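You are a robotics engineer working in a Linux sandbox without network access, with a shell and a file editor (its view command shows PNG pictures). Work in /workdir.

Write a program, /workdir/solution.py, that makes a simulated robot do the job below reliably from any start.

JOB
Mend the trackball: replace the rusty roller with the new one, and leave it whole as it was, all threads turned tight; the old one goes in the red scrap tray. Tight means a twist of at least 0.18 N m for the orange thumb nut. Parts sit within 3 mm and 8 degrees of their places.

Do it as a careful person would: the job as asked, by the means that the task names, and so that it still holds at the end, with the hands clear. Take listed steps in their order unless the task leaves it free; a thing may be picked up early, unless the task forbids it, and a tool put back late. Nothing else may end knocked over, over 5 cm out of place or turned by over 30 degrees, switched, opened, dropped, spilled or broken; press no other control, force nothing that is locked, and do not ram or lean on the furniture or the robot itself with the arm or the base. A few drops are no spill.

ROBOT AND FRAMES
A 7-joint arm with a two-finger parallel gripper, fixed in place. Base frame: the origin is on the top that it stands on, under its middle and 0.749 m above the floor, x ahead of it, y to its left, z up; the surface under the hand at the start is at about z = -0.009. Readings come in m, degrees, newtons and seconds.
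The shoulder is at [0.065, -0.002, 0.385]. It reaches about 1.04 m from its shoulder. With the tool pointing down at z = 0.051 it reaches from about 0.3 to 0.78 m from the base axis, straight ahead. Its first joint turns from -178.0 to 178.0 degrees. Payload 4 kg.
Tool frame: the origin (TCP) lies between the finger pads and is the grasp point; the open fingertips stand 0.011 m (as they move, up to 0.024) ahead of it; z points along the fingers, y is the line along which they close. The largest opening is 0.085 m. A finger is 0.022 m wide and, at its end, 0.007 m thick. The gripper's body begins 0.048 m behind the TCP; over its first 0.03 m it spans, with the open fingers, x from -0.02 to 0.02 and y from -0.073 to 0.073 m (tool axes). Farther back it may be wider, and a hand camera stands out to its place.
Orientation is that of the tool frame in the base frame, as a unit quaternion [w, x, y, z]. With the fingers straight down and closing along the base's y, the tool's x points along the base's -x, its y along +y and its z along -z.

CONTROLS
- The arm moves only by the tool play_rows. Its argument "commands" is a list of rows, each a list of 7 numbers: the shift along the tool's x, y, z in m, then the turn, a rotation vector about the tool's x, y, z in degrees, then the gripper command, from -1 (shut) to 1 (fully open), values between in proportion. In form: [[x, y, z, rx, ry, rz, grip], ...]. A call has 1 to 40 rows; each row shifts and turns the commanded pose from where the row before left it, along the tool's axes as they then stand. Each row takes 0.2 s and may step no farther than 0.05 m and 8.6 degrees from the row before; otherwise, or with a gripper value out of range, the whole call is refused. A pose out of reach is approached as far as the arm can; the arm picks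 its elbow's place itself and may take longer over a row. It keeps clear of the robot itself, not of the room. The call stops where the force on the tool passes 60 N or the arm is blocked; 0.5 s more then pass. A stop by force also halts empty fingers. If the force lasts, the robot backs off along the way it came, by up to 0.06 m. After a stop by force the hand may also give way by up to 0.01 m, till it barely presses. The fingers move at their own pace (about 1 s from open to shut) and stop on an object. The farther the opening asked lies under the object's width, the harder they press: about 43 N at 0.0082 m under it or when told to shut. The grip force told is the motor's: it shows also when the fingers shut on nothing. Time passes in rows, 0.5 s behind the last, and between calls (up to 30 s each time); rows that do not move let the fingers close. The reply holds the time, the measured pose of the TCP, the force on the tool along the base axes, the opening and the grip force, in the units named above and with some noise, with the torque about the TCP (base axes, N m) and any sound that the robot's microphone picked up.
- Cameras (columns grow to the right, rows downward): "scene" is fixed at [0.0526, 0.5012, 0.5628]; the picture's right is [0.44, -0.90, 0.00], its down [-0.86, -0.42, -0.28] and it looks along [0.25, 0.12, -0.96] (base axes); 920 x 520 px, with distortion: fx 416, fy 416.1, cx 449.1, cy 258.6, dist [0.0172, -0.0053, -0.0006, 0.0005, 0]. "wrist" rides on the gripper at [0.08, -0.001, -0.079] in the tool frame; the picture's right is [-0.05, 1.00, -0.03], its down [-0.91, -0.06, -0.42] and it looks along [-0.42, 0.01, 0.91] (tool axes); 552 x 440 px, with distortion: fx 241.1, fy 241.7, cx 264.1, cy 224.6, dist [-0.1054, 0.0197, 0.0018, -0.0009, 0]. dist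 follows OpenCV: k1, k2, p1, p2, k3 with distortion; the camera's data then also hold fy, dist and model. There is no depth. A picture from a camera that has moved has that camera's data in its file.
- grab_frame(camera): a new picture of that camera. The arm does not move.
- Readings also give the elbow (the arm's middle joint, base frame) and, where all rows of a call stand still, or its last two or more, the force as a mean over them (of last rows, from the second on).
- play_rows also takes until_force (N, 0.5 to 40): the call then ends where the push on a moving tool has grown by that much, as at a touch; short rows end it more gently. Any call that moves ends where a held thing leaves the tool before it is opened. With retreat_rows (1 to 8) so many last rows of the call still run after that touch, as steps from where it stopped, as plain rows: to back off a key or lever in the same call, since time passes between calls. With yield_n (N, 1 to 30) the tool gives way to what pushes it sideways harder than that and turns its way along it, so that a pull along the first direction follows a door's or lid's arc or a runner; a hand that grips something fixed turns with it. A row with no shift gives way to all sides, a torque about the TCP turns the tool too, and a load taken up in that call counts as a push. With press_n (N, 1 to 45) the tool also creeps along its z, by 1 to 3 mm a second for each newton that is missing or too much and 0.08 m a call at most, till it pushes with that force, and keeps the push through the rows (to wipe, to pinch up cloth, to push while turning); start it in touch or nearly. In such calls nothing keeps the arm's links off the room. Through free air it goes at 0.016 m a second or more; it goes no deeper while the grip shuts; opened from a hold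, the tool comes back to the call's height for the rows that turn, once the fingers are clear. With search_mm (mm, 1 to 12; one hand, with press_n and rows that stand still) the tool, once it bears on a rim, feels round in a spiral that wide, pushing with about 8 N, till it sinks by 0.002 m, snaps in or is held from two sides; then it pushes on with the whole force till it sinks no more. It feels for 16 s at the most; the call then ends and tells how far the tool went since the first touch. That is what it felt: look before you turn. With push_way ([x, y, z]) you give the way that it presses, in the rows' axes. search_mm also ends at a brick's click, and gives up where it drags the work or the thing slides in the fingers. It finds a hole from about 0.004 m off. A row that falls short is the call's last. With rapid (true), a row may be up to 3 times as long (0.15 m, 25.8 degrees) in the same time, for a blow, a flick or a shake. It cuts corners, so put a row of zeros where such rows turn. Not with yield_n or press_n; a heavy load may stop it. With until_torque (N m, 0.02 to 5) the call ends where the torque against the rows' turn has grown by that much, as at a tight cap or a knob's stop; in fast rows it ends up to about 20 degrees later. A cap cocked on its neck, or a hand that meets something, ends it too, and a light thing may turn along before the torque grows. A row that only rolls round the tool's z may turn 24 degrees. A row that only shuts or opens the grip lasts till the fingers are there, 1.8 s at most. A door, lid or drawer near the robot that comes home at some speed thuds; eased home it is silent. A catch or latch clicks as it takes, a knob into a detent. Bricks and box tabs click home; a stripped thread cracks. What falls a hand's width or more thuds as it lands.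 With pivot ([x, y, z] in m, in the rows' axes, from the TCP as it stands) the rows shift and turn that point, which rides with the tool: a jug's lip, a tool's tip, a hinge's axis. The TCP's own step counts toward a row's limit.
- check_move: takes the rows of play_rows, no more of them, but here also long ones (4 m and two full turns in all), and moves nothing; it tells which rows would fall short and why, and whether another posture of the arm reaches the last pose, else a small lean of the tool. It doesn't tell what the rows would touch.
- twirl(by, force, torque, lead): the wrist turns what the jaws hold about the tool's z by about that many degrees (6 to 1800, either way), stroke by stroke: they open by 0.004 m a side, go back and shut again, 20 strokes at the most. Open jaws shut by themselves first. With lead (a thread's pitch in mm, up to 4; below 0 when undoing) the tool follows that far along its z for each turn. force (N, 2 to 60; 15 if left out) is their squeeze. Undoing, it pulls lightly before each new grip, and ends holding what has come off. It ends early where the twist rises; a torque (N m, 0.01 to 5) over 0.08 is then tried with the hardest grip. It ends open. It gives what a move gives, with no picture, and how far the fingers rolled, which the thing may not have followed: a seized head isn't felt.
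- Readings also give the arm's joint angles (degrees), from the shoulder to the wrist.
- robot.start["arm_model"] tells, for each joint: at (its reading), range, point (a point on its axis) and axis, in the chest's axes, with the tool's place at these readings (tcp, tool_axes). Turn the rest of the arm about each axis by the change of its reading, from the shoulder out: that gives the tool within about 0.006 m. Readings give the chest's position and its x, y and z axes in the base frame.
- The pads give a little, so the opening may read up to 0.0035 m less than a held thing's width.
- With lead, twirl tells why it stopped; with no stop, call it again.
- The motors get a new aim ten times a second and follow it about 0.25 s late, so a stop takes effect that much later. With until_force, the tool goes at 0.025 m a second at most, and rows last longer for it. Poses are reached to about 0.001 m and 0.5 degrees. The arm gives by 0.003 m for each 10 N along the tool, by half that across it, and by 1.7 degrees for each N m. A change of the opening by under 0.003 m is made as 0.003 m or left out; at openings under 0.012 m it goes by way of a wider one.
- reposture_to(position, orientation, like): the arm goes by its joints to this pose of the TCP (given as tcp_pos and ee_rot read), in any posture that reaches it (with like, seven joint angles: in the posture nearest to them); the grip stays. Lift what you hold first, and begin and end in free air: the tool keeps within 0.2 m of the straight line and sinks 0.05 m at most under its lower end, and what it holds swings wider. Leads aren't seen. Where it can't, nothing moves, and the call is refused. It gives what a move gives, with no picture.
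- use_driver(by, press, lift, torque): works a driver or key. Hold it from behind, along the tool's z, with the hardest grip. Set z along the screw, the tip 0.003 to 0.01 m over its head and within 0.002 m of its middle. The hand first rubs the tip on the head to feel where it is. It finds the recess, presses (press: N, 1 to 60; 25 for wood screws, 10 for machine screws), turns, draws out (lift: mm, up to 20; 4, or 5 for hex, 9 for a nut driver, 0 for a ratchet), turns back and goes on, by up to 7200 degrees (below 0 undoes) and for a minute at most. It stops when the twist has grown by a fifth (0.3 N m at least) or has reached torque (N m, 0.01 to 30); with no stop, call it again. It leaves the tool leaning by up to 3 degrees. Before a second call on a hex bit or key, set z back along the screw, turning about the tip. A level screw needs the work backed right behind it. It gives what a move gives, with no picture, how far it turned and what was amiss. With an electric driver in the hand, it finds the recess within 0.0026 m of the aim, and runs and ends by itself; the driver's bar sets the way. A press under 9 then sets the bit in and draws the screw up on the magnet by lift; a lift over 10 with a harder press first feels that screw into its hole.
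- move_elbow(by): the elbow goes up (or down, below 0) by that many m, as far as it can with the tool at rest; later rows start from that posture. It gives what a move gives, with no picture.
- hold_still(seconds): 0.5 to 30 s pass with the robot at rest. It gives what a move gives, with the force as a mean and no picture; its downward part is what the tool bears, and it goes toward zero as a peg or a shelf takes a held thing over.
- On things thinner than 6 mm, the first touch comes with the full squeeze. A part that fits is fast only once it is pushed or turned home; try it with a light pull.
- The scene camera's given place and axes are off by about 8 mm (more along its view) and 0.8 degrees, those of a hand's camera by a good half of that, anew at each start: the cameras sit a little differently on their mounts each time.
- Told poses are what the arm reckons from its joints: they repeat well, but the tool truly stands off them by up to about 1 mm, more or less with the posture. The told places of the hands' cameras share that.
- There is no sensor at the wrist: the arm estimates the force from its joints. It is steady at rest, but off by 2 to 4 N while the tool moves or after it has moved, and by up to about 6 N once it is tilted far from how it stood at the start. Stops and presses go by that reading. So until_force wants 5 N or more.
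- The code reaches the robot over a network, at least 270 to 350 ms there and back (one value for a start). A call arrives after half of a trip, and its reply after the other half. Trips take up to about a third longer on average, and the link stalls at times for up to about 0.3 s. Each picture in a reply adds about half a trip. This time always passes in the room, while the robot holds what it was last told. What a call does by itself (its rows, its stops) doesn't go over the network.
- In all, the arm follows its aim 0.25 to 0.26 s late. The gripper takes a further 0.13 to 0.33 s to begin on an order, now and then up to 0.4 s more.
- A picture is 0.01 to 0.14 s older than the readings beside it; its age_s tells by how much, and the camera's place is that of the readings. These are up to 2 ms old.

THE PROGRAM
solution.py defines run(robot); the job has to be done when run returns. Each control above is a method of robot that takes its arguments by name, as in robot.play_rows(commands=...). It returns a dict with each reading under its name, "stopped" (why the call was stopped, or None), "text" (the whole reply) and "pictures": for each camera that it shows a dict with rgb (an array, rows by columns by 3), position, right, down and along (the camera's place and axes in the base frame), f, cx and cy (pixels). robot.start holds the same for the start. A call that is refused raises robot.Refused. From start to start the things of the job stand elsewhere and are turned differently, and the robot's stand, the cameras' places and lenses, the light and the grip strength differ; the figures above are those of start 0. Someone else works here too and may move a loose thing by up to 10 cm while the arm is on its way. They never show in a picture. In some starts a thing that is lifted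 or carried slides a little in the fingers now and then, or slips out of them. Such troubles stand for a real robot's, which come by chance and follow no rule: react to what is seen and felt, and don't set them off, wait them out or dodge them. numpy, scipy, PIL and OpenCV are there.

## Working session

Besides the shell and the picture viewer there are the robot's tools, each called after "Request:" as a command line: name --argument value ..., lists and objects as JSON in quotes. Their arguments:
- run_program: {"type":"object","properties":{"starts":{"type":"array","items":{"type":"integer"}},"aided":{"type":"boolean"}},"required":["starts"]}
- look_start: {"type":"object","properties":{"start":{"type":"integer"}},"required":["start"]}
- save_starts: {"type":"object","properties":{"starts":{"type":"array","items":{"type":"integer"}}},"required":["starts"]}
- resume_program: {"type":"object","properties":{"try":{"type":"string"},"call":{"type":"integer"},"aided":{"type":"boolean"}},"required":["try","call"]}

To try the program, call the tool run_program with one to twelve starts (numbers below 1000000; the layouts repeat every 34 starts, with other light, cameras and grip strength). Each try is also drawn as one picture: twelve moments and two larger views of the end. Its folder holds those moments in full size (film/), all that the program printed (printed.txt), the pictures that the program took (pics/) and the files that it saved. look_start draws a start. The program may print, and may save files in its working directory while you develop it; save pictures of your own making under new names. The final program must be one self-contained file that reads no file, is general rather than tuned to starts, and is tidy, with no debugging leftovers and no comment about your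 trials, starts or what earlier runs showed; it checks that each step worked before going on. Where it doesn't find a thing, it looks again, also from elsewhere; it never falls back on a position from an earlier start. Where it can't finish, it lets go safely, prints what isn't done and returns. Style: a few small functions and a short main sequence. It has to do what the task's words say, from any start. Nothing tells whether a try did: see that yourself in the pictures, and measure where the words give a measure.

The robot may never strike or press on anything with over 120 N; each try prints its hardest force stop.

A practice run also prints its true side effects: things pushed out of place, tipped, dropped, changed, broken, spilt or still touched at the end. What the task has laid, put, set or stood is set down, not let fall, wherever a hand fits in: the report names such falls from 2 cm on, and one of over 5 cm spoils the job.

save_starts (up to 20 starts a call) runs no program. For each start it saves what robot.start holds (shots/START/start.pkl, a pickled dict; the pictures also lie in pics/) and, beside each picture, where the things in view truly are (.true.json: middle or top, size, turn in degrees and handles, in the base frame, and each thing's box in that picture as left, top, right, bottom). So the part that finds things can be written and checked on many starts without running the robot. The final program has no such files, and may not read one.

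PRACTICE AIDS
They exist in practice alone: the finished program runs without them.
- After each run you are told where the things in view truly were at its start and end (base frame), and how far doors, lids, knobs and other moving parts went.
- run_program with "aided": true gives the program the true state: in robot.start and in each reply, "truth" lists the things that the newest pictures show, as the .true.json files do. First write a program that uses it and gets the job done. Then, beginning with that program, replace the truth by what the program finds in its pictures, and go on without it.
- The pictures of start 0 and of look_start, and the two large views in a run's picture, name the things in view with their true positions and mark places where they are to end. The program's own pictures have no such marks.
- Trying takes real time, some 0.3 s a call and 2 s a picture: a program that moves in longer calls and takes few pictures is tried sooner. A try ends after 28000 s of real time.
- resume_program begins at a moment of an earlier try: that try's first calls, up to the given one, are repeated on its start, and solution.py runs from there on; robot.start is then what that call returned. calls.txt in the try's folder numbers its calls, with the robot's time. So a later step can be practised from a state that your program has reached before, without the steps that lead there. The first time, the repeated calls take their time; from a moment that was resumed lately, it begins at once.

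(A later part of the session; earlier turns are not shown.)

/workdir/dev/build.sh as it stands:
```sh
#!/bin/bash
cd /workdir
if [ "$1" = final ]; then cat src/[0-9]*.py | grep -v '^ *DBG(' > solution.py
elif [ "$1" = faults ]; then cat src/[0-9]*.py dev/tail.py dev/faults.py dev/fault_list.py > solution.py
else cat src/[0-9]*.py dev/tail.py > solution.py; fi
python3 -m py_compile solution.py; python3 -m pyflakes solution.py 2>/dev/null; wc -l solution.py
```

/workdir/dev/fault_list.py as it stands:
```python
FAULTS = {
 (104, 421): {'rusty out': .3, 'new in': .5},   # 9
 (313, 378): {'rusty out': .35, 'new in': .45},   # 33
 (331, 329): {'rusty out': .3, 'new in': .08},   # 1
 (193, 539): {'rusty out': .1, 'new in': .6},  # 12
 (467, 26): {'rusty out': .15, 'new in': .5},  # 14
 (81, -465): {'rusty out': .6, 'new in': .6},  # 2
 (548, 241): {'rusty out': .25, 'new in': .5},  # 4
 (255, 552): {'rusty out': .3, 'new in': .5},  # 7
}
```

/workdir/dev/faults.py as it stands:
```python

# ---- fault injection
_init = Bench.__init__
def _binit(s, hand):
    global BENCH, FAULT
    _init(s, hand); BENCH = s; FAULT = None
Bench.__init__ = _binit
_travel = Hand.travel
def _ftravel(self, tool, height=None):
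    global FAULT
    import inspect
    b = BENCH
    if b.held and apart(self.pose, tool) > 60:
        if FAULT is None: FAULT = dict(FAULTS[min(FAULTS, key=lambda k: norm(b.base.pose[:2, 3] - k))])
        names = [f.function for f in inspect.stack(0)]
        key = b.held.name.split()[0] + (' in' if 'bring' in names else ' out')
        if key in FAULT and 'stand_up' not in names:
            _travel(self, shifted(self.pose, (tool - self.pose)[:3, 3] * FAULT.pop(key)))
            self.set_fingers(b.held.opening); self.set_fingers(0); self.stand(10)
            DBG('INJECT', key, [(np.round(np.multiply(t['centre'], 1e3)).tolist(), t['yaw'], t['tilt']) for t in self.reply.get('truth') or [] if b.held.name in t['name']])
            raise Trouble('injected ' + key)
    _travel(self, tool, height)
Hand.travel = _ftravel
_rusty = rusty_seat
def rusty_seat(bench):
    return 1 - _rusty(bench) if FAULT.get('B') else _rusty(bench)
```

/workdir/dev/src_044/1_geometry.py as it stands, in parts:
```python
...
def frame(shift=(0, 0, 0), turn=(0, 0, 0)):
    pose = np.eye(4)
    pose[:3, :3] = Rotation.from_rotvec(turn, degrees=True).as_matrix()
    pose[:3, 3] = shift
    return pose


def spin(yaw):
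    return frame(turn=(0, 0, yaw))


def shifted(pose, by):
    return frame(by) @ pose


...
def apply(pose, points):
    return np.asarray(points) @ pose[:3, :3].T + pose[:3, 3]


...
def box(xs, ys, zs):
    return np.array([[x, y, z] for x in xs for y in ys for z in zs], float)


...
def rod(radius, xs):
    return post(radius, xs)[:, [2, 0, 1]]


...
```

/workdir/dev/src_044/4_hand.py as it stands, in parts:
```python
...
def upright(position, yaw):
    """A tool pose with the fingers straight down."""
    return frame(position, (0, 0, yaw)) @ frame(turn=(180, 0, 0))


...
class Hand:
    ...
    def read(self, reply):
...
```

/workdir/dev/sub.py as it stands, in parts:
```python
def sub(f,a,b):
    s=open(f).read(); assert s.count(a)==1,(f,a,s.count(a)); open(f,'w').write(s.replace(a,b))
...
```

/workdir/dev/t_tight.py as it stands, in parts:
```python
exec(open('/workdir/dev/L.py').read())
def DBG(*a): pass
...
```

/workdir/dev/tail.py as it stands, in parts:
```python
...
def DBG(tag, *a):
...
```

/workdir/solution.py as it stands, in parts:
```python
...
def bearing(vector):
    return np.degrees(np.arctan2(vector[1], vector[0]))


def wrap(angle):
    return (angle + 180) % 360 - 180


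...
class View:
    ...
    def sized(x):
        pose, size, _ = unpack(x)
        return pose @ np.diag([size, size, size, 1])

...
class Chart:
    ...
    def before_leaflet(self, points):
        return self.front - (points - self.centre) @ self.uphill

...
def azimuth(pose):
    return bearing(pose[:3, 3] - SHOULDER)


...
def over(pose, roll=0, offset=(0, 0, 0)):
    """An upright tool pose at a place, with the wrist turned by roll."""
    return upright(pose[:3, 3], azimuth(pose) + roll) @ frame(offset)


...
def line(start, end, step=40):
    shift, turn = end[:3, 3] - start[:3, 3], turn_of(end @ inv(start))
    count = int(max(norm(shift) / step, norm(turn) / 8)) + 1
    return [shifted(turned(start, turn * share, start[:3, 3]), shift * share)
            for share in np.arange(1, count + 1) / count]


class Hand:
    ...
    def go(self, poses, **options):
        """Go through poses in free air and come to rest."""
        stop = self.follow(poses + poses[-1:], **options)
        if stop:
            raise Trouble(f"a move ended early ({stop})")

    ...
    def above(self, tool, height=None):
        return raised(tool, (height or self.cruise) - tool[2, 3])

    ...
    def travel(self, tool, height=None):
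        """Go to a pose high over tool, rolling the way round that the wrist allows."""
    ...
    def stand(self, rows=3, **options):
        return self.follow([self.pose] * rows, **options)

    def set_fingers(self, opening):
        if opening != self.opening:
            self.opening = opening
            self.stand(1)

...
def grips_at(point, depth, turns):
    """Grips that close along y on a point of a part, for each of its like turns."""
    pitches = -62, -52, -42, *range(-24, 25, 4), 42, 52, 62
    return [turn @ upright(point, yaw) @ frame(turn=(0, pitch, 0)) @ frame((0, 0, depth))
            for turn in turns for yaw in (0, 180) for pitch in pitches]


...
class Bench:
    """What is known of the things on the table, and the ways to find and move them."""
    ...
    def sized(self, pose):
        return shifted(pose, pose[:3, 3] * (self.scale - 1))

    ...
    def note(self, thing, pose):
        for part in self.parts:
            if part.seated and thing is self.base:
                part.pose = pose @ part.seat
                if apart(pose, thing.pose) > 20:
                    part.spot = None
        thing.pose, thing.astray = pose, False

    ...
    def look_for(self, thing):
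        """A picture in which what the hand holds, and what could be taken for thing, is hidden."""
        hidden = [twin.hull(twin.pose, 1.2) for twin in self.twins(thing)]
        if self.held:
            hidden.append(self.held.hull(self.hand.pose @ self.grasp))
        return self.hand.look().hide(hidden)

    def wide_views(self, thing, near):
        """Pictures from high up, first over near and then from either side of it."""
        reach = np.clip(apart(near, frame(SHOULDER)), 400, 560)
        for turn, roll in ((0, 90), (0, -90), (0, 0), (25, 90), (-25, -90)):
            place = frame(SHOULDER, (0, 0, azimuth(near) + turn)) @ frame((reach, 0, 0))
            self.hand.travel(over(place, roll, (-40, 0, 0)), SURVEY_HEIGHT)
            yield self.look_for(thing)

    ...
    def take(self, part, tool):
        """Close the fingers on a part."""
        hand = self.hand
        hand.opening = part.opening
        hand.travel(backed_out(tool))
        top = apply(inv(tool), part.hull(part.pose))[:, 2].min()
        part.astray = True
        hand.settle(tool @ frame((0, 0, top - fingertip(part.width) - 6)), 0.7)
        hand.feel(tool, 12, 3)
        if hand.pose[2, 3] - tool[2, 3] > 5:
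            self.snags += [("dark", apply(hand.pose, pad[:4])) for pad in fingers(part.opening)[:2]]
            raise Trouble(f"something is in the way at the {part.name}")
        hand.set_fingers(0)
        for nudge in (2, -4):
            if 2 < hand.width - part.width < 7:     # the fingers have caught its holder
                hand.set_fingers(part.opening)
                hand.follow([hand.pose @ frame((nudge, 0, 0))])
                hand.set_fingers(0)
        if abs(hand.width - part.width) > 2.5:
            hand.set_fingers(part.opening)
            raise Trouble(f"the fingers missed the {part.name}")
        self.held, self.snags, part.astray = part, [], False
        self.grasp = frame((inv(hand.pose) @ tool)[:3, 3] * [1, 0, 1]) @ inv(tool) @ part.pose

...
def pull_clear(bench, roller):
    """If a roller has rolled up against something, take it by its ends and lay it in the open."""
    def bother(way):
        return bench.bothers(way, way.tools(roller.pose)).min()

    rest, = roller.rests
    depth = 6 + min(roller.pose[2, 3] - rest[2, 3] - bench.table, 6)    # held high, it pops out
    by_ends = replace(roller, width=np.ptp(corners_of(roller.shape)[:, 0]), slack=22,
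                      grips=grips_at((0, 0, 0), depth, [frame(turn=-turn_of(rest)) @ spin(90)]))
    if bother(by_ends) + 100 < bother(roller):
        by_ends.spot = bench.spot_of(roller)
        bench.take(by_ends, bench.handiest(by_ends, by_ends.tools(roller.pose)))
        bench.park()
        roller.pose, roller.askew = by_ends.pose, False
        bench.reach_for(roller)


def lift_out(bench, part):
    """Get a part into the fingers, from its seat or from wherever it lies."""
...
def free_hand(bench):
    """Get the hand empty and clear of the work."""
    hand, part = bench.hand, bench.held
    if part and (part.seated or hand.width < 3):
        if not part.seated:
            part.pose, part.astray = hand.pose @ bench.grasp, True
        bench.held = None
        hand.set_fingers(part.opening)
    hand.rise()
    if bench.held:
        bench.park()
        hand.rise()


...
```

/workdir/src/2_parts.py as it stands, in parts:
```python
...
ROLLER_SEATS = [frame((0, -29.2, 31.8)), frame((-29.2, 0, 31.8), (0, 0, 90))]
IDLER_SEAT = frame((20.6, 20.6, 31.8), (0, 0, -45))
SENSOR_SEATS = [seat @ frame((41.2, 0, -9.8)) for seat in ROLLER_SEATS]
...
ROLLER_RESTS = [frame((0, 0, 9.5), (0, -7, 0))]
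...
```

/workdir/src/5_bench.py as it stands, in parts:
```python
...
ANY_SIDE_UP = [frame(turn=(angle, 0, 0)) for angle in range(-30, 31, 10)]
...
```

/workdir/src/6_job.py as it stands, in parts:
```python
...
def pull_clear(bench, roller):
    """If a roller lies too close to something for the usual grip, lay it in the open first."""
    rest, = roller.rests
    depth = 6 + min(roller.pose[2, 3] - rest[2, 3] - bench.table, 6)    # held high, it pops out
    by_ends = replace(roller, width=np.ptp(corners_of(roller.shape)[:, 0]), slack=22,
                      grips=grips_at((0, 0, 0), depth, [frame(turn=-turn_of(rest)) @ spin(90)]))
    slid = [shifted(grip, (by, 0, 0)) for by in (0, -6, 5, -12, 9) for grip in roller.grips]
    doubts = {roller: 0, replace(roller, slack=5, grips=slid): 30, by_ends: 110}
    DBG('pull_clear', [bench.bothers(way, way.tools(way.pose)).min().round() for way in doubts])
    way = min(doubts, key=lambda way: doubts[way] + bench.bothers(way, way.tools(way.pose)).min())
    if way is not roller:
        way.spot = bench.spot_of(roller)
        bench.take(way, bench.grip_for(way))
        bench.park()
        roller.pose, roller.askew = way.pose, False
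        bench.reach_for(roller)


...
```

View /workdir/dev/m.png

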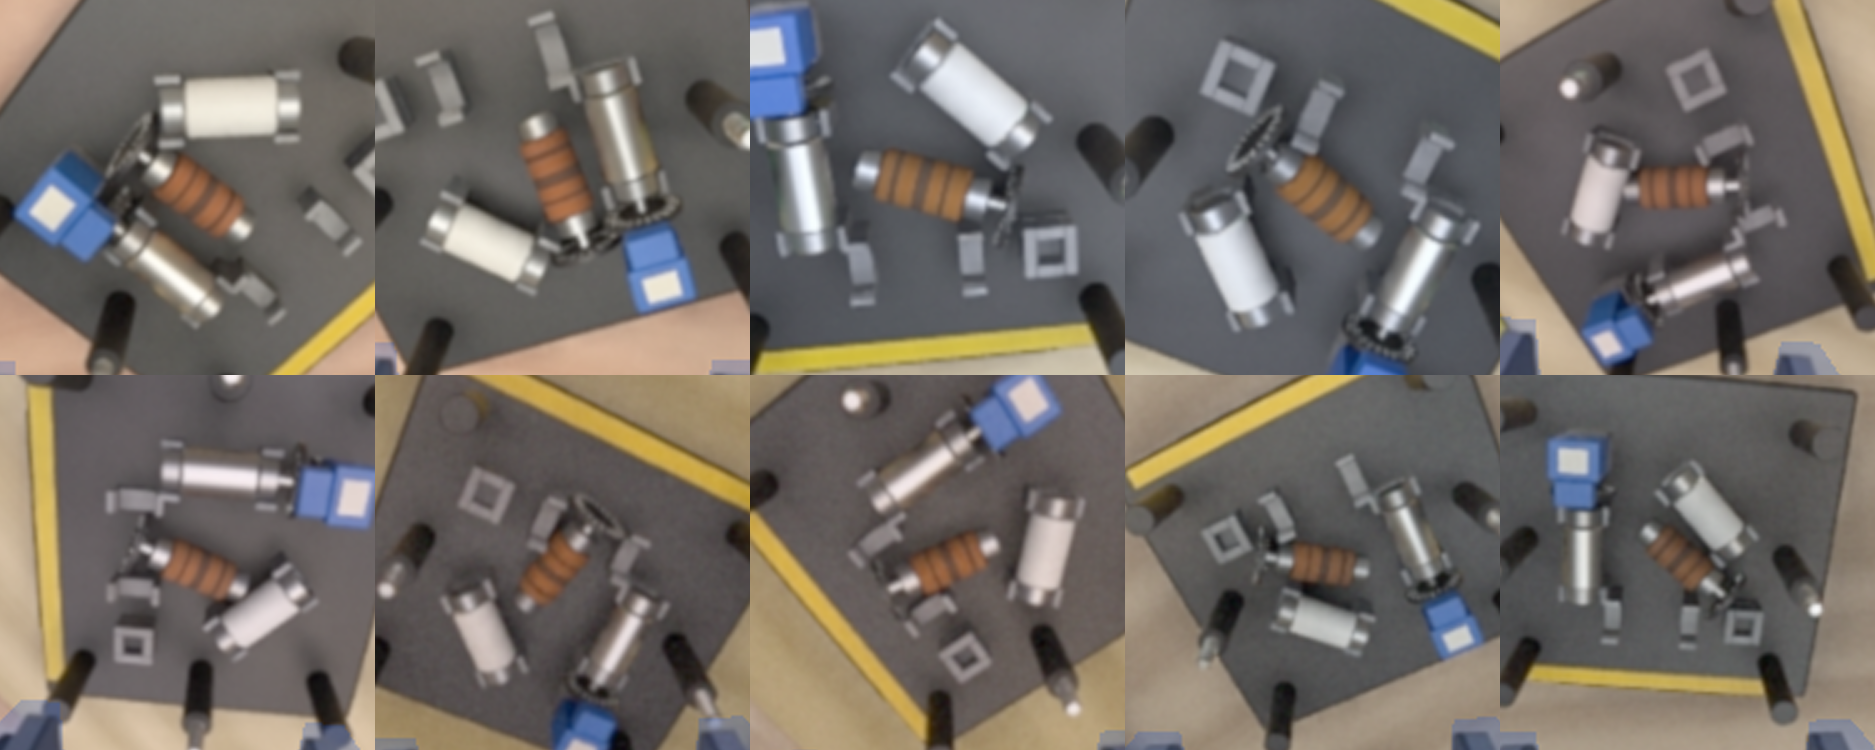

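```bash
cd /workdir && cat > dev/t_tight2.py <<'P'
exec(open('/workdir/dev/L.py').read())
from multiprocessing import Pool
def sbox(p,c,h):
    q=abs(p-c)-h; return norm(np.maximum(q,0),axis=-1)+np.minimum(q.max(-1),0)
def srod(p,r,x0,x1):
    q=np.stack([norm(p[...,1:],axis=-1)-r,abs(p[...,0]-(x0+x1)/2)-(x1-x0)/2],-1); return norm(np.maximum(q,0),axis=-1)+np.minimum(q.max(-1),0)
def sdf(p):
    d=[]
    for i,s in enumerate(ROLLER_SEATS+[IDLER_SEAT]):
        q=apply(inv(s),p)
        for x in (-16.5,16.5): d.append(sbox(q,(x,0,-8),np.array([3,10,10])))
        if i: d+= [srod(q,7.9,-12,12),srod(q,6.3,-19.5,19.5)]
        if i==1: d+=[srod(q,12.7,25.4,27.2)]
    for i,s in enumerate(SENSOR_SEATS):
        q=apply(inv(s),p); d.append(sbox(q,(0,0,0),np.array([7.5,7.5,8.4])))
        if i: d+=[sbox(q,(0,0,20.7),np.array([6.9,8.8,12.4])),sbox(q,(-11.6,0,29),np.array([4.7,6.9,3.8]))]
    for x in (-58,58): d.append(sbox(p,(x,0,44),np.array([4,4,31])))
    return np.min(d,0)
body=np.r_[rod(7.9,np.linspace(-12,12,7)),rod(4.5,(-19.5,-16,16,19.5)),rod(12.7,(25.4,27.2)),rod(8,[26])]
def fpts(w):
    u=np.linspace((1,0),(0,1),7); v=np.linspace((1,0),(0,1),3); z=np.array([[1-a,a] for a in (0,.1,.2,.3,.45,.7,1)])
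    pad=np.r_[box((-11,11),(w/2,w/2+7),[0]),box((-11,11),(w/2,w/2+13),[-38])]
    P=np.kron(np.kron(z,u),v)@pad; return np.r_[P,P*[1,-1,1]]
def G(point,depth,turns,pitches=(-24,-12,-7,0,12,24)):
    return [t@upright(point,0)@frame(turn=(0,p,0))@frame((0,0,depth)) for t in turns for p in pitches]
fam={'normal':(28.8,G((0,0,0),7,ANY_SIDE_UP)),
 'snug7':(20.8,[shifted(g,(b,0,0)) for b in (0,-6,5,-12,9) for g in G((0,0,0),7,ANY_SIDE_UP)]),
 'snug3':(20.8,[shifted(g,(b,0,0)) for b in (0,-6,5,-12,9) for g in G((0,0,0),3,ANY_SIDE_UP)]),
 'snug3far':(20.8,[shifted(g,(b,0,0)) for b in range(-18,13,3) for g in G((0,0,0),3,ANY_SIDE_UP)]),
 'snug0p':(20.8,[shifted(g,(b,0,0)) for b in range(-12,13,4) for g in G((0,0,0),0,ANY_SIDE_UP,(-42,-30,30,42))]),
 'wheel':(10,G((0,-26.3,0),-7,[spin(90)],(-42,-24,-12,0,12,24,42))),
 'wheelrim':(31,[shifted(g,(b,0,0)) for b in (18,22,26,30,34) for g in G((0,0,0),3,ANY_SIDE_UP)]),
 'hub':(14,[shifted(g,(b,0,0)) for b in (-25,-27) for g in G((0,0,0),3,ANY_SIDE_UP,(-7,0))]),
}
FP={k:np.array([apply(g,fpts(w)) for g in gs]) for k,(w,gs) in fam.items()}
def one(P): return [sdf(apply(P,FP[k])).min(1).max() for k in fam]
rng=np.random.default_rng(0); Ps=[]
while len(Ps)<200:
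    P=frame((*rng.uniform(-32,25,2),14),(0,0,rng.uniform(0,360)))@ROLLER_RESTS[0]
    if -0.5<sdf(apply(P,body)).min()<1.0: Ps.append(P)
R=np.array(Pool(8).map(one,Ps)); pickle.dump((Ps,R,list(fam)),open('dev/tight.pkl','wb'))
for i,k in enumerate(fam): print(k,[(R[:,i]>m).mean().round(2) for m in (-1,0,1,2,4)])
K=list(fam)
for c in (['snug3far','wheel'],['snug3','wheel'],['snug7','wheel'],['snug3far','wheelrim'],['snug3far','snug0p'],['snug3far','hub'],['snug3far','wheel','snug0p'],['snug3far','wheel','hub'],K):
    print(c,[(R[:,[K.index(k) for k in c]].max(1)>m).mean().round(2) for m in (-1,0,1,2,4)])
P
nproc; time python3 dev/t_tight2.py
```

```text
2
normal [np.float64(0.03), np.float64(0.02), np.float64(0.01), np.float64(0.0), np.float64(0.0)]
snug7 [np.float64(0.32), np.float64(0.25), np.float64(0.08), np.float64(0.02), np.float64(0.0)]
snug3 [np.float64(0.38), np.float64(0.3), np.float64(0.12), np.float64(0.02), np.float64(0.0)]
snug3far [np.float64(0.48), np.float64(0.32), np.float64(0.22), np.float64(0.04), np.float64(0.0)]
snug0p [np.float64(0.6), np.float64(0.38), np.float64(0.1), np.float64(0.01), np.float64(0.0)]
wheel [np.float64(0.84), np.float64(0.7), np.float64(0.55), np.float64(0.36), np.float64(0.16)]
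wheelrim [np.float64(0.3), np.float64(0.24), np.float64(0.19), np.float64(0.14), np.float64(0.06)]
hub [np.float64(0.12), np.float64(0.08), np.float64(0.07), np.float64(0.04), np.float64(0.02)]
['snug3far', 'wheel'] [np.float64(0.93), np.float64(0.81), np.float64(0.68), np.float64(0.4), np.float64(0.16)]
['snug3', 'wheel'] [np.float64(0.92), np.float64(0.8), np.float64(0.62), np.float64(0.38), np.float64(0.16)]
['snug7', 'wheel'] [np.float64(0.92), np.float64(0.79), np.float64(0.6), np.float64(0.38), np.float64(0.16)]
['snug3far', 'wheelrim'] [np.float64(0.66), np.float64(0.52), np.float64(0.4), np.float64(0.18), np.float64(0.06)]
['snug3far', 'snug0p'] [np.float64(0.64), np.float64(0.41), np.float64(0.24), np.float64(0.04), np.float64(0.0)]
['snug3far', 'hub'] [np.float64(0.56), np.float64(0.38), np.float64(0.29), np.float64(0.08), np.float64(0.02)]
['snug3far', 'wheel', 'snug0p'] [np.float64(0.96), np.float64(0.86), np.float64(0.68), np.float64(0.4), np.float64(0.16)]
['snug3far', 'wheel', 'hub'] [np.float64(0.93), np.float64(0.81), np.float64(0.68), np.float64(0.4), np.float64(0.17)]
['normal', 'snug7', 'snug3', 'snug3far', 'snug0p', 'wheel', 'wheelrim', 'hub'] [np.float64(0.96), np.float64(0.87), np.float64(0.71), np.float64(0.44), np.float64(0.19)]
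real	0m55.782s
user	1m41.407s
sys	0m2.360s
```

```bash
cd /workdir && grep -l "inspect new roller" runs/*/log.txt | tr '\n' ' '; echo; grep -H "inspect new roller" runs/0[34]*/log.txt | cut -c6-170 | awk 'NR%2==0' | head -50; cat dev/t_rusty.py
```

```text
runs/022_start8/log.txt runs/023_start1/log.txt runs/023_start13/log.txt runs/023_start8/log.txt runs/025_start1/log.txt runs/025_start11/log.txt runs/025_start13/log.txt runs/025_start14/log.txt runs/025_start8/log.txt runs/028_start1038/log.txt runs/029_start1047/log.txt runs/035_start2049/log.txt runs/035_start2061/log.txt runs/036_start2040/log.txt runs/036_start2041/log.txt runs/036_start2048/log.txt runs/036_start2052/log.txt runs/036_start2054/log.txt runs/036_start2061/log.txt runs/037_start2041/log.txt runs/037_start2044/log.txt runs/037_start2047/log.txt runs/037_start2049/log.txt runs/037_start2052/log.txt runs/037_start2054/log.txt runs/037_start2073/log.txt runs/039_start2047/log.txt runs/043_start2041/log.txt runs/043_start2042/log.txt runs/043_start2044/log.txt runs/043_start2047/log.txt runs/043_start2049/log.txt runs/043_start2052/log.txt runs/043_start2054/log.txt runs/043_start2073/log.txt 
035_start2049/log.txt:  # 218 inspect new roller 0.61 up [0.12 0.   0.99] at [103.0, 229.1, 9.9] y98
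035_start2049/log.txt:  # 238 inspect new roller 0.61 up [0.12 0.   0.99] at [103.1, 229.3, 8.6] y98
035_start2049/log.txt:  # 258 inspect new roller 0.73 up [0.12 0.   0.99] at [103.1, 229.2, 8.0] y98
036_start2040/log.txt:  # 197 inspect new roller 0.78 up [ 0.   -0.75  0.66] at [245.6, 203.3, 13.5] y89 err [-0.4, -0.7, 1.5] dy0 tilt0
036_start2041/log.txt:  # 221 inspect new roller 0.07 up [0.12 0.   0.99] at [366.1, 337.2, 16.5] y-143 err [203.1, -15.8, 12.5] dy171 tilt93
036_start2041/log.txt:  # 267 inspect new roller 0.04 up [0.12 0.   0.99] at [391.1, 46.2, 24.4] y74 err [228.1, -306.8, 20.4] dy28 tilt93
036_start2048/log.txt:  # 201 inspect new roller 0.47 up [0.12 0.   0.99] at [228.6, 538.3, -0.7] y-128 err [-96.4, 1001.3, 735.3] dy86 tilt173
036_start2048/log.txt:  # 209 inspect new roller 0.06 up [0.12 0.   0.99] at [365.2, 21.2, 65.8] y137 err [40.2, 484.2, 801.8] dy-9 tilt173
036_start2048/log.txt:  # 213 inspect new roller 0.39 up [0.12 0.   0.99] at [228.4, 537.7, -1.1] y51 err [-96.6, 1000.7, 734.9] dy-95 tilt173
036_start2048/log.txt:  # 219 inspect new roller 0.15 up [0.12 0.   0.99] at [303.9, 222.1, 14.7] y127 err [-21.1, 685.1, 750.7] dy-19 tilt173
036_start2048/log.txt:  # 227 inspect new roller 0.46 up [0.12 0.   0.99] at [236.9, 549.1, -1.1] y53 err [-88.1, 1012.1, 734.9] dy-93 tilt173
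036_start2048/log.txt:  # 235 inspect new roller 0.04 up [0.12 0.   0.99] at [350.8, 35.3, 66.5] y137 err [25.8, 498.3, 802.5] dy-9 tilt173
036_start2048/log.txt:  # 239 inspect new roller 0.41 up [-0.01  0.26  0.97] at [237.3, 549.5, 1.8] y53 err [-87.7, 1012.5, 737.8] dy-93 tilt173
036_start2048/log.txt:  # 245 inspect new roller 0.01 up [0.12 0.   0.99] at [284.8, 304.2, 30.1] y179 err [-40.2, 767.2, 766.1] dy33 tilt173
036_start2048/log.txt:  # 253 inspect new roller 0.45 up [0.12 0.   0.99] at [229.5, 539.7, -0.8] y-128 err [-95.5, 1002.7, 735.2] dy86 tilt173
036_start2048/log.txt:  # 261 inspect new roller 0.04 up [0.12 0.   0.99] at [330.5, 47.0, 62.7] y137 err [5.5, 510.0, 798.7] dy-9 tilt173
036_start2048/log.txt:  # 265 inspect new roller 0.4 up [-0.76  0.22  0.61] at [254.0, 544.6, 59.9] y72 err [-71.0, 1007.6, 795.9] dy-74 tilt173
036_start2048/log.txt:  # 271 inspect new roller 0.07 up [0.6  0.11 0.79] at [277.5, 305.2, 39.4] y14 err [-47.5, 768.2, 775.4] dy-132 tilt173
036_start2048/log.txt:  # 279 inspect new roller 0.44 up [0.12 0.   0.99] at [229.3, 539.3, -2.0] y-128 err [-95.7, 1002.3, 734.0] dy86 tilt173
036_start2048/log.txt:  # 287 inspect new roller 0.04 up [0.12 0.   0.99] at [355.6, 31.3, 67.0] y137 err [30.6, 494.3, 803.0] dy-9 tilt173
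036_start2048/log.txt:  # 291 inspect new roller 0.39 up [-0.76  0.23  0.61] at [254.0, 544.2, 61.6] y73 err [-71.0, 1007.2, 797.6] dy-73 tilt173
036_start2048/log.txt:  # 297 inspect new roller -0.01 up [0.12 0.   0.99] at [284.9, 304.3, 30.5] y179 err [-40.1, 767.3, 766.5] dy33 tilt173
036_start2048/log.txt:  # 303 inspect new roller 0.15 up [0.12 0.   0.99] at [298.6, 558.6, 65.3] y143 err [-26.4, 1021.6, 801.3] dy-3 tilt173
036_start2048/log.txt:  # 309 inspect new roller 0.45 up [0.12 0.   0.99] at [237.3, 549.5, -1.7] y52 err [-87.7, 1012.5, 734.3] dy-94 tilt173
036_start2048/log.txt:  # 317 inspect new roller 0.04 up [0.12 0.   0.99] at [334.9, 46.8, 65.9] y137 err [9.9, 509.8, 801.9] dy-9 tilt173
036_start2048/log.txt:  # 321 inspect new roller 0.35 up [0.12 0.   0.99] at [231.2, 540.1, 1.6] y-127 err [-93.8, 1003.1, 737.6] dy87 tilt173
036_start2048/log.txt:  # 327 inspect new roller 0.15 up [0.12 0.   0.99] at [277.5, 327.5, -7.5] y32 err [-47.5, 790.5, 728.5] dy-114 tilt173
036_start2048/log.txt:  # 335 inspect new roller 0.44 up [0.12 0.   0.99] at [228.8, 538.3, -0.8] y-128 err [-96.2, 1001.3, 735.2] dy86 tilt173
036_start2048/log.txt:  # 341 inspect new roller 0.42 up [0.12 0.   0.99] at [249.3, 566.6, 5.3] y53 err [-75.7, 1029.6, 741.3] dy-93 tilt173
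036_start2048/log.txt:  # 347 inspect new roller 0.02 up [0.12 0.   0.99] at [355.8, 30.6, 65.9] y136 err [30.8, 493.6, 801.9] dy-10 tilt173
036_start2048/log.txt:  # 351 inspect new roller 0.39 up [ 0.15 -0.62  0.77] at [235.8, 546.6, 4.8] y56 err [-89.2, 1009.6, 740.8] dy-90 tilt173
036_start2048/log.txt:  # 357 inspect new roller 0.14 up [0.12 0.   0.99] at [277.2, 326.5, -10.5] y32 err [-47.8, 789.5, 725.5] dy-114 tilt173
036_start2054/log.txt:  # 216 inspect new roller 0.71 up [0.12 0.   0.99] at [247.4, -92.6, 9.9] y165 err [0.4, 0.4, 3.9] dy-1 tilt161
036_start2054/log.txt:  # 238 inspect new roller 0.72 up [0.12 0.   0.99] at [246.9, -92.1, 10.2] y165 err [0.9, 0.9, 4.2] dy-0 tilt161
036_start2054/log.txt:  # 261 inspect new roller 0.75 up [0.12 0.   0.99] at [246.6, -91.8, 9.4] y165 err [0.6, 1.2, 3.4] dy-0 tilt161
036_start2061/log.txt:  # 242 inspect new roller 0.79 up [ 0.3  -0.36  0.88] at [151.6, 79.5, 11.4] y-158 err [0.6, -0.5, 2.4] dy-0 tilt111
037_start2041/log.txt:  # 287 inspect new roller 0.23 up [ 0.24 -0.    0.97] at [413.1, 68.3, 117.7] y-8 err [374.1, -207.7, 113.7] dy-72 tilt126
037_start2041/log.txt:  # 304 inspect new roller 0.27 up [0.12 0.   0.99] at [244.6, 329.6, 7.5] y128 err [206.6, 53.6, 3.5] dy63 tilt136
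037_start2041/log.txt:  # 308 inspect new roller 0.25 up [0.12 0.   0.99] at [245.1, 328.9, 6.5] y128 err [207.1, 52.9, 2.5] dy63 tilt136
037_start2041/log.txt:  # 314 inspect new roller 0.66 up [0.12 0.   0.99] at [37.1, 276.4, 6.3] y64 err [-0.9, 0.4, 2.3] dy-1 tilt136
037_start2047/log.txt:  # 216 inspect new roller 0.67 up [0.12 0.   0.99] at [371.4, 515.7, 4.8] y-12 err [-0.6, -1.3, -0.2] dy0 tilt123
037_start2049/log.txt:  # 216 inspect new roller 0.03 up [0.12 0.   0.99] at [96.8, 363.3, 42.3] y134 err [-474.2, -6.7, 767.3] dy139 tilt90
037_start2049/log.txt:  # 222 inspect new roller 0.2 up [0.67 0.02 0.74] at [91.0, 369.9, 36.5] y-49 err [-480.0, -0.1, 761.5] dy-44 tilt90
037_start2049/log.txt:  # 226 inspect new roller 0.43 up [0.12 0.   0.99] at [-70.6, 560.7, 2.4] y-89 err [-641.6, 190.7, 727.4] dy-84 tilt90
037_start2049/log.txt:  # 232 inspect new roller 0.18 up [0.12 0.   0.99] at [156.0, 355.0, -0.4] y-135 err [-415.0, -15.0, 724.6] dy-130 tilt90
037_start2049/log.txt:  # 236 inspect new roller 0.04 up [0.12 0.   0.99] at [376.3, 147.5, 15.3] y5 err [-194.7, -222.5, 740.3] dy10 tilt90
037_start2049/log.txt:  # 242 inspect new roller 0.03 up [0.12 0.   0.99] at [367.3, 220.4, 29.0] y6 err [-203.7, -149.6, 754.0] dy11 tilt90
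037_start2049/log.txt:  # 246 inspect new roller -0.07 up [0.12 0.   0.99] at [211.1, 612.9, -2.6] y91 err [-359.9, 242.9, 722.4] dy96 tilt90
037_start2049/log.txt:  # 253 inspect new roller 0.29 up [0.12 0.   0.99] at [-9.7, 588.2, 89.7] y-85 err [-580.7, 218.2, 814.7] dy-80 tilt90
037_start2049/log.txt:  # 260 inspect new roller 0.18 up [0.12 0.   0.99] at [78.0, 337.6, 0.2] y133 err [-493.0, -32.4, 725.2] dy138 tilt90
exec(open('/workdir/dev/L.py').read())
from multiprocessing import Pool
WHEEL=ROLLER[1:]
SH={'old':ROLLER,'rust+wheel':RUST+WHEEL,'rust+ends+wheel':RUST+[("grey",rod(6.3,(-19.5,-13))),("grey",rod(6.3,(13,19.5)))]+WHEEL,
    'rust+dark':RUST+[("dark",WHEEL[0][1])],'rust+all':RUST+ROLLER}
def one(run):
    try: st,log,shots=load(run); sc,tz,err=cal(run)
    except Exception: return []
    ns=set(marks(run,'(?:inspect|hunt|spot) rusty'))|set(marks(run,'spot scrap')[-1:])
    out=[];seen=[]
    for s in shots:
        if s['n'] in ns and s['truth'] and true(s,'rusty'):
            t=true(s,'rusty')[0]; c=np.multiply(t['centre'],1e3)
            if sum(norm(c-k)<5 for k in seen)>=2 or c[2]>60: continue
            seen.append(c); v=view(s,err); row=[]
            if not v.shows(c[None]).all(): continue
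            for name,shape in SH.items():
                shape=scaled(shape,sc)
                g=frame((c[0]+20,c[1]-15,c[2]-10.2),(0,0,t['yaw']+100))@ROLLER_RESTS[0]
                p,sup=locate(v,shape,all_yaws(g),70)
                ok=norm(apply(p,(3.85,0,0))[:2]-c[:2])<5.5 and abs(wrap(bearing(p[:,0])-t['yaw']))<20
                v2=view(s,err).hide([sphere(33)+c])
                row.append((ok,sup,locate(v2,shape,all_yaws(g),130)[1]))
            out.append((run,s['n'],s['n'] in marks(run,'spot scrap'),row))
    return out
with Pool(2) as P: R=sum(P.map(one,runs('02[2-9]*')+runs('03[679]*')),[])
for tray in (False,True):
  A=np.array([r[3] for r in R if r[2]==tray],float); print('tray',tray,len(A))
  for i,n in enumerate(SH):
    ok=A[:,i,0]>0; print(' ',n,'ok',ok.sum(),'ok&>.5',(ok&(A[:,i,1]>.5)).sum(),'wrong&>.5',(~ok&(A[:,i,1]>.5)).sum(),'sup',np.percentile(A[ok,i,1],[10,50]) if ok.any() else '','false',np.percentile(A[:,i,2],[50,90,100]))
```

```bash
cd /workdir && cat dev/sub.py && grep -h "check_seat" runs/043_start2041/log.txt | grep -o " w[-0-9.]* " | tr -d '\n'; echo; python3 - <<'P'
exec(open('dev/sub.py').read())
s=open(J).read()
a=s.index('    rest, = roller.rests\n'); b=s.index("    DBG('pull_clear'")
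s=s[:a]+'''    slid = [shifted(grip, (by, 0, 0)) for by in (0, -6, 5, -12, 9) for grip in roller.grips]
    on_wheel = [bench.sized(grip) for grip in grips_at((0, -26.3, 0), -7.3, [spin(90)])]
    doubts = {roller: 0,
              replace(roller, slack=5, grips=slid): 30,
              replace(roller, slack=9, grips=on_wheel, width=1.8): 40}
'''+s[b:]
open(J,'w').write(s)
sub(J,"(part.seated or hand.width < 3)","(part.seated or hand.width < min(3, part.width / 2))")
sub(B,"        if abs(hand.width - part.width) > 2.5:\n","        if abs(hand.width - part.width) > 2.5 or hand.width < part.width / 3:\n")
P
cat > dev/drops2.py <<'P'

# ---- repeated drops over the base, found by truth
def _truth(bench, part):
    T = [o for n, _, o in SPY.log if n == 'grab_frame'][-1].get('truth') or []
    T = [t for t in T if part.name in t['name']]
    if not T: return None
    t = T[0]
    return frame(np.multiply(t['centre'], 1e3), (0, 0, t['yaw'])) @ frame(turn=(0, -7, 0)) @ frame((-3.85 * bench.scale, 0, 0))
def _hunt(self, part):
    for view in self.wide_views(part, part.pose):
        p = _truth(self, part)
        if p is not None: break
    if p is None or p[2, 3] < -50: raise SystemError('gone')
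    DBG('WIDE', part.name)
    keep_off = min(self.chart.before_leaflet(p[:3, 3]) - 45, 0) * self.chart.uphill
    for roll in (75, -75):
        self.hand.travel(over(shifted(p, keep_off), roll, (-15, 0, 0))); view = self.look_for(part)
    self.note(part, _truth(self, part)); part.askew = True
    DBG('PAIR', part, view, part.pose, (inv(self.base.pose) @ part.pose)[:3, 3].round())
if BY_TRUTH: Bench.hunt = _hunt
def _drop(bench, part, rng):
    lift_out(bench, part)
    hand = bench.hand
    seat = bench.base.pose @ part.seat
    at = (seat[:3, 3] + bench.base.pose[:3, 3]) / 2 + np.r_[rng.uniform(-12, 12, 2), 0]
    tool = upright(at, bearing(seat[:, 0]) + rng.uniform(-40, 40) + (180 if abs(wrap(bearing(seat[:, 0]) - azimuth(bench.base.pose))) > 90 else 0))
    hand.travel(tool)
    hand.go(line(hand.pose, hand.above(hand.pose, bench.table + rng.uniform(85, 110))))
    hand.set_fingers(part.opening); hand.set_fingers(0); hand.stand(10)
    DBG('INJECT', part.name)
_attempt = attempt
def attempt(step, bench, *a):
    import io, contextlib
    if step is plug_in: raise SystemError('enough')
    if step in (scrap, put_in) and a[0].name in DROPS:
        rng = np.random.default_rng(int(abs(bench.base.pose[0, 3]) * 100) + len(a[0].name))
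        for k in range(DROPS[a[0].name] + 1):
            out = io.StringIO()
            try:
                with contextlib.redirect_stdout(out):
                    _attempt(_drop, bench, a[0], rng) if k < DROPS[a[0].name] else _attempt(step, bench, *a)
            finally: print(a[0].name[:3], k, 'retries', out.getvalue().count('\n'), end='; ')
        return
    return _attempt(step, bench, *a)
P
dev/build.sh && echo "BY_TRUTH = True; DROPS = {'rusty roller': 2, 'new roller': 3}" >> solution.py && cat dev/drops2.py >> solution.py && python3 -m py_compile solution.py
```

```text
def sub(f,a,b):
    s=open(f).read(); assert s.count(a)==1,(f,a,s.count(a)); open(f,'w').write(s.replace(a,b))
G,P,V,H,B,J=['/workdir/src/'+x+'.py' for x in '1_geometry 2_parts 3_vision 4_hand 5_bench 6_job'.split()]
def between(f,a,b,new):
    s=open(f).read(); i=s.index(a); j=s.index(b,i); open(f,'w').write(s[:i]+new+s[j:])

1601 solution.py
```

Request:
run_program --starts '[3060,3063,3071,3075,3076,3077]' --aided true

```text
start 3060: the program ran to its end; ended at 939 s after 326 calls; force stops 0; side effects: none; picture: runs/046_start3060/film.png
truly, at the start (base frame, m): trackball base middle [0.123, 0.592, 0.03], turned 120.0 degrees; new roller middle [0.247, 0.204, 0.012], turned 89.0 degrees; red ball middle [0.123, 0.592, 0.047], turned 120.0 degrees; trackball cover middle [0.123, 0.592, 0.062], turned 120.0 degrees; orange thumb nut middle [0.154, 0.54, 0.064], turned 120.0 degrees; orange thumb nut middle [0.092, 0.645, 0.064], turned 120.0 degrees; scrap top [0.125, 0.804, -0.005], turned 117.0 degrees; trackball leaflet middle [-0.13, 0.516, 0.123], turned 91.0 degrees; red lead plug middle [-0.169, 0.773, -0.003], turned 126.0 degrees
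truly, at the end (base frame, m): trackball base middle [0.122, 0.593, 0.03], turned 121.0 degrees; new roller middle [0.247, 0.204, 0.012], turned 89.0 degrees; steel roller middle [0.134, 0.565, 0.024], turned -149.0 degrees; idler roller middle [0.093, 0.601, 0.024], turned 76.0 degrees; red ball middle [0.227, 0.416, 0.021], turned 105.0 degrees; trackball cover middle [0.228, 0.417, 0.001], turned 30.0 degrees; optical sensor middle [0.022, 0.497, 0.008], turned 45.0 degrees; optical sensor middle [0.105, 0.548, 0.031], turned -149.0 degrees; orange thumb nut middle [0.092, 0.375, -0.001], turned 14.0 degrees; orange thumb nut middle [0.052, 0.437, -0.001], turned 12.0 degrees; rusty roller middle [0.146, 0.603, 0.023], turned -22.0 degrees; scrap top [0.125, 0.804, -0.005], turned 117.0 degrees; red scrap tray middle [0.125, 0.804, 0.005], turned 117.0 degrees; trackball leaflet middle [-0.13, 0.516, 0.123], turned 91.0 degrees; spares tray middle [0.205, 0.2, 0.002], turned 89.0 degrees
rus 0 retries 0; rus 1 retries 0; rus 2 retries 9; Stopped, as scrap keeps failing. Not done: swap the roller, close the trackball.
calls 326 real 917 cpu 35

start 3063: the program ran to its end; ended at 854 s after 293 calls; force stops 0; side effects: none; picture: runs/046_start3063/film.png
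truly, at the start (base frame, m): trackball base middle [0.306, 0.47, 0.032], turned 107.0 degrees; new roller middle [0.234, 0.148, 0.015], turned 67.0 degrees; red ball middle [0.306, 0.47, 0.048], turned 107.0 degrees; trackball cover middle [0.306, 0.47, 0.062], turned 107.0 degrees; orange thumb nut middle [0.323, 0.416, 0.063], turned 107.0 degrees; orange thumb nut middle [0.29, 0.523, 0.063], turned 107.0 degrees; scrap top [0.312, 0.681, 0.0], turned 58.0 degrees; spares tray middle [0.197, 0.16, 0.007], turned 67.0 degrees; trackball leaflet middle [-0.017, 0.502, 0.129], turned 76.0 degrees
truly, at the end (base frame, m): trackball base middle [0.307, 0.467, 0.032], turned 106.0 degrees; new roller middle [0.234, 0.148, 0.015], turned 67.0 degrees; steel roller middle [0.311, 0.439, 0.027], turned -163.0 degrees; idler roller middle [0.282, 0.48, 0.027], turned 61.0 degrees; red ball middle [0.155, 0.352, 0.024], turned 121.0 degrees; trackball cover middle [0.156, 0.356, 0.006], turned -90.0 degrees; optical sensor middle [0.233, 0.578, 0.012], turned 75.0 degrees; optical sensor middle [0.281, 0.43, 0.033], turned -164.0 degrees; orange thumb nut middle [0.325, 0.333, 0.004], turned -13.0 degrees; orange thumb nut middle [0.164, 0.485, 0.004], turned 0.0 degrees; rusty roller middle [0.296, 0.471, 0.019], turned -120.0 degrees; scrap top [0.312, 0.681, 0.0], turned 58.0 degrees; red scrap tray middle [0.312, 0.681, 0.01], turned 58.0 degrees; trackball leaflet middle [-0.017, 0.502, 0.129], turned 76.0 degrees; spares tray middle [0.197, 0.16, 0.007], turned 67.0 degrees
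rus 0 retries 0; rus 1 retries 9; Stopped, as _drop keeps failing. Not done: swap the roller, close the trackball.
calls 293 real 886 cpu 36

start 3071: the program ran to its end; ended at 967 s after 354 calls; force stops 0; side effects: tb roller on the floor; picture: runs/046_start3071/film.png
truly, at the start (base frame, m): trackball base middle [0.404, 0.36, 0.032], turned 152.0 degrees; new roller middle [0.656, 0.405, 0.012], turned -155.0 degrees; red ball middle [0.404, 0.36, 0.049], turned 152.0 degrees; trackball cover middle [0.404, 0.36, 0.065], turned 152.0 degrees; orange thumb nut middle [0.459, 0.331, 0.066], turned 152.0 degrees; orange thumb nut middle [0.348, 0.389, 0.066], turned 152.0 degrees; scrap top [0.103, 0.275, -0.005], turned -171.0 degrees; red scrap tray middle [0.103, 0.275, 0.005], turned -171.0 degrees
truly, at the end (base frame, m): trackball base middle [0.403, 0.36, 0.032], turned 152.0 degrees; new roller middle [0.541, 0.56, -0.738], turned 87.0 degrees; steel roller middle [0.429, 0.342, 0.025], turned -118.0 degrees; idler roller middle [0.373, 0.351, 0.025], turned 107.0 degrees; red ball middle [0.286, 0.212, 0.022], turned 106.0 degrees; trackball cover middle [0.286, 0.212, 0.002], turned -30.0 degrees; optical sensor middle [0.267, 0.406, 0.009], turned -120.0 degrees; optical sensor middle [0.413, 0.311, 0.033], turned -118.0 degrees; orange thumb nut middle [0.519, 0.26, -0.001], turned 130.0 degrees; orange thumb nut middle [0.438, 0.192, -0.001], turned 135.0 degrees; rusty roller middle [0.121, 0.301, 0.006], turned 128.0 degrees; scrap top [0.103, 0.276, -0.005], turned -171.0 degrees; spares tray middle [0.679, 0.368, 0.003], turned -155.0 degrees; trackball leaflet middle [0.468, 0.016, 0.124], turned -166.0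 degrees
rus 0 retries 0; rus 1 retries 0; rus 2 retries 0; new 0 retries 0; new 1 retries 1; new 2 retries 1; new 3 retries 0; CRASH SystemError('gone') [('lift_out', 1263), ('reach_for', 1054), ('find', 972), ('_hunt', 1615)]
calls 354 real 957 cpu 34

start 3075: the program ran to its end; ended at 956 s after 329 calls; force stops 0; side effects: none; picture: runs/046_start3075/film.png
truly, at the start (base frame, m): trackball base middle [0.117, 0.609, 0.028], turned 143.0 degrees; new roller middle [0.206, 0.238, 0.011], turned 104.0 degrees; red ball middle [0.117, 0.609, 0.043], turned 143.0 degrees; trackball cover middle [0.117, 0.609, 0.056], turned 143.0 degrees; orange thumb nut middle [0.16, 0.576, 0.059], turned 110.0 degrees; orange thumb nut middle [0.074, 0.641, 0.059], turned 117.0 degrees; scrap top [0.013, 0.802, -0.003], turned 123.0 degrees; spares tray middle [0.171, 0.225, 0.003], turned 104.0 degrees; trackball leaflet middle [-0.19, 0.449, 0.126], turned 102.0 degrees
truly, at the end (base frame, m): trackball base middle [0.119, 0.608, 0.028], turned 143.0 degrees; new roller middle [0.206, 0.238, 0.011], turned 104.0 degrees; steel roller middle [0.138, 0.589, 0.023], turned -128.0 degrees; idler roller middle [0.092, 0.604, 0.023], turned 98.0 degrees; red ball middle [0.051, 0.437, 0.02], turned 149.0 degrees; trackball cover middle [0.051, 0.438, 0.002], turned 150.0 degrees; optical sensor middle [0.193, 0.435, 0.008], turned 75.0 degrees; optical sensor middle [0.12, 0.565, 0.029], turned -127.0 degrees; orange thumb nut middle [-0.034, 0.632, 0.0], turned -2.0 degrees; orange thumb nut middle [0.206, 0.504, 0.0], turned 7.0 degrees; rusty roller middle [0.11, 0.587, 0.03], turned 83.0 degrees; scrap top [0.013, 0.802, -0.003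], turned 123.0 degrees; red scrap tray middle [0.013, 0.802, 0.007], turned 123.0 degrees; trackball leaflet middle [-0.19, 0.449, 0.126], turned 102.0 degrees; spares tray middle [0.171, 0.225, 0.003], turned 104.0 degrees; red lead plug middle [-0.305, 0.666, -0.001], turned 104.0 degrees
rus 0 retries 0; rus 1 retries 9; Stopped, as _drop keeps failing. Not done: swap the roller, close the trackball.
calls 329 real 916 cpu 49

start 3076: the program ran to its end; ended at 1220 s after 432 calls; force stops 0; side effects: none; picture: runs/046_start3076/film.png
truly, at the start (base frame, m): trackball base middle [0.154, -0.42, 0.032], turned 111.0 degrees; new roller middle [0.436, -0.729, 0.015], turned 120.0 degrees; red ball middle [0.154, -0.42, 0.047], turned 111.0 degrees; trackball cover middle [0.154, -0.42, 0.061], turned 111.0 degrees; orange thumb nut middle [0.174, -0.471, 0.062], turned 111.0 degrees; orange thumb nut middle [0.135, -0.369, 0.062], turned 111.0 degrees; scrap top [0.056, -0.228, 0.0], turned 111.0 degrees; trackball leaflet middle [-0.024, -0.65, 0.129], turned 122.0 degrees; red scrap tray middle [0.056, -0.228, 0.01], turned 111.0 degrees; orange lead plug middle [-0.185, -0.412, 0.003], turned 119.0 degrees
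truly, at the end (base frame, m): trackball base middle [0.155, -0.42, 0.032], turned 111.0 degrees; new roller middle [0.152, -0.402, 0.026], turned 49.0 degrees; steel roller middle [0.161, -0.447, 0.027], turned -159.0 degrees; idler roller middle [0.13, -0.409, 0.027], turned 66.0 degrees; red ball middle [0.215, -0.6, 0.024], turned 119.0 degrees; trackball cover middle [0.215, -0.601, 0.006], turned 15.0 degrees; optical sensor middle [0.303, -0.486, 0.012], turned 120.0 degrees; optical sensor middle [0.133, -0.458, 0.033], turned -159.0 degrees; orange thumb nut middle [0.009, -0.36, 0.004], turned -150.0 degrees; orange thumb nut middle [0.023, -0.432, 0.004], turned -45.0 degrees; rusty roller middle [0.053, -0.235, 0.01], turned -99.0 degrees; scrap top [0.056, -0.228, 0.0], turned 111.0 degrees; red scrap tray middle [0.056, -0.228, 0.01], turned 111.0 degrees; trackball leaflet middle [-0.024, -0.65, 0.129], turned 122.0 degrees; yellow lead plug middle [-0.261, -0.381, 0.002], turned 122.0 degrees
rus 0 retries 0; rus 1 retries 3; rus 2 retries 0; new 0 retries 0; new 1 retries 9; Stopped, as _drop keeps failing. Not done: swap the roller, close the trackball.
calls 432 real 1126 cpu 48

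start 3077: the program ran to its end; ended at 809 s after 284 calls; force stops 0; side effects: none; picture: runs/046_start3077/film.png
truly, at the start (base frame, m): trackball base middle [0.129, -0.438, 0.03], turned 129.0 degrees; new roller middle [0.097, -0.811, 0.014], turned 94.0 degrees; red ball middle [0.129, -0.438, 0.045], turned 129.0 degrees; trackball cover middle [0.129, -0.438, 0.059], turned 129.0 degrees; orange thumb nut middle [0.163, -0.48, 0.06], turned 129.0 degrees; orange thumb nut middle [0.094, -0.396, 0.06], turned 129.0 degrees; scrap top [0.078, -0.236, -0.001], turned 95.0 degrees; trackball leaflet middle [-0.239, -0.524, 0.128], turned 92.0 degrees
truly, at the end (base frame, m): trackball base middle [0.129, -0.439, 0.03], turned 129.0 degrees; new roller middle [0.097, -0.811, 0.014], turned 94.0 degrees; steel roller middle [0.143, -0.463, 0.025], turned -141.0 degrees; idler roller middle [0.101, -0.436, 0.025], turned 84.0 degrees; red ball middle [-0.004, -0.569, 0.022], turned 120.0 degrees; trackball cover middle [-0.006, -0.569, 0.004], turned 135.0 degrees; optical sensor middle [0.119, -0.482, 0.031], turned -141.0 degrees; orange thumb nut middle [0.177, -0.577, 0.002], turned 17.0 degrees; orange thumb nut middle [0.012, -0.359, 0.002], turned -1.0 degrees; rusty roller middle [0.153, -0.428, 0.026], turned -23.0 degrees; scrap top [0.078, -0.236, -0.001], turned 95.0 degrees; red scrap tray middle [0.078, -0.236, 0.008], turned 95.0 degrees; trackball leaflet middle [-0.239, -0.524, 0.128], turned 92.0 degrees; spares tray middle [0.06, -0.817, 0.005], turned 94.0 degrees
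rus 0 retries 0; rus 1 retries 9; Stopped, as _drop keeps failing. Not done: swap the roller, close the trackball.
calls 284 real 771 cpu 33
```

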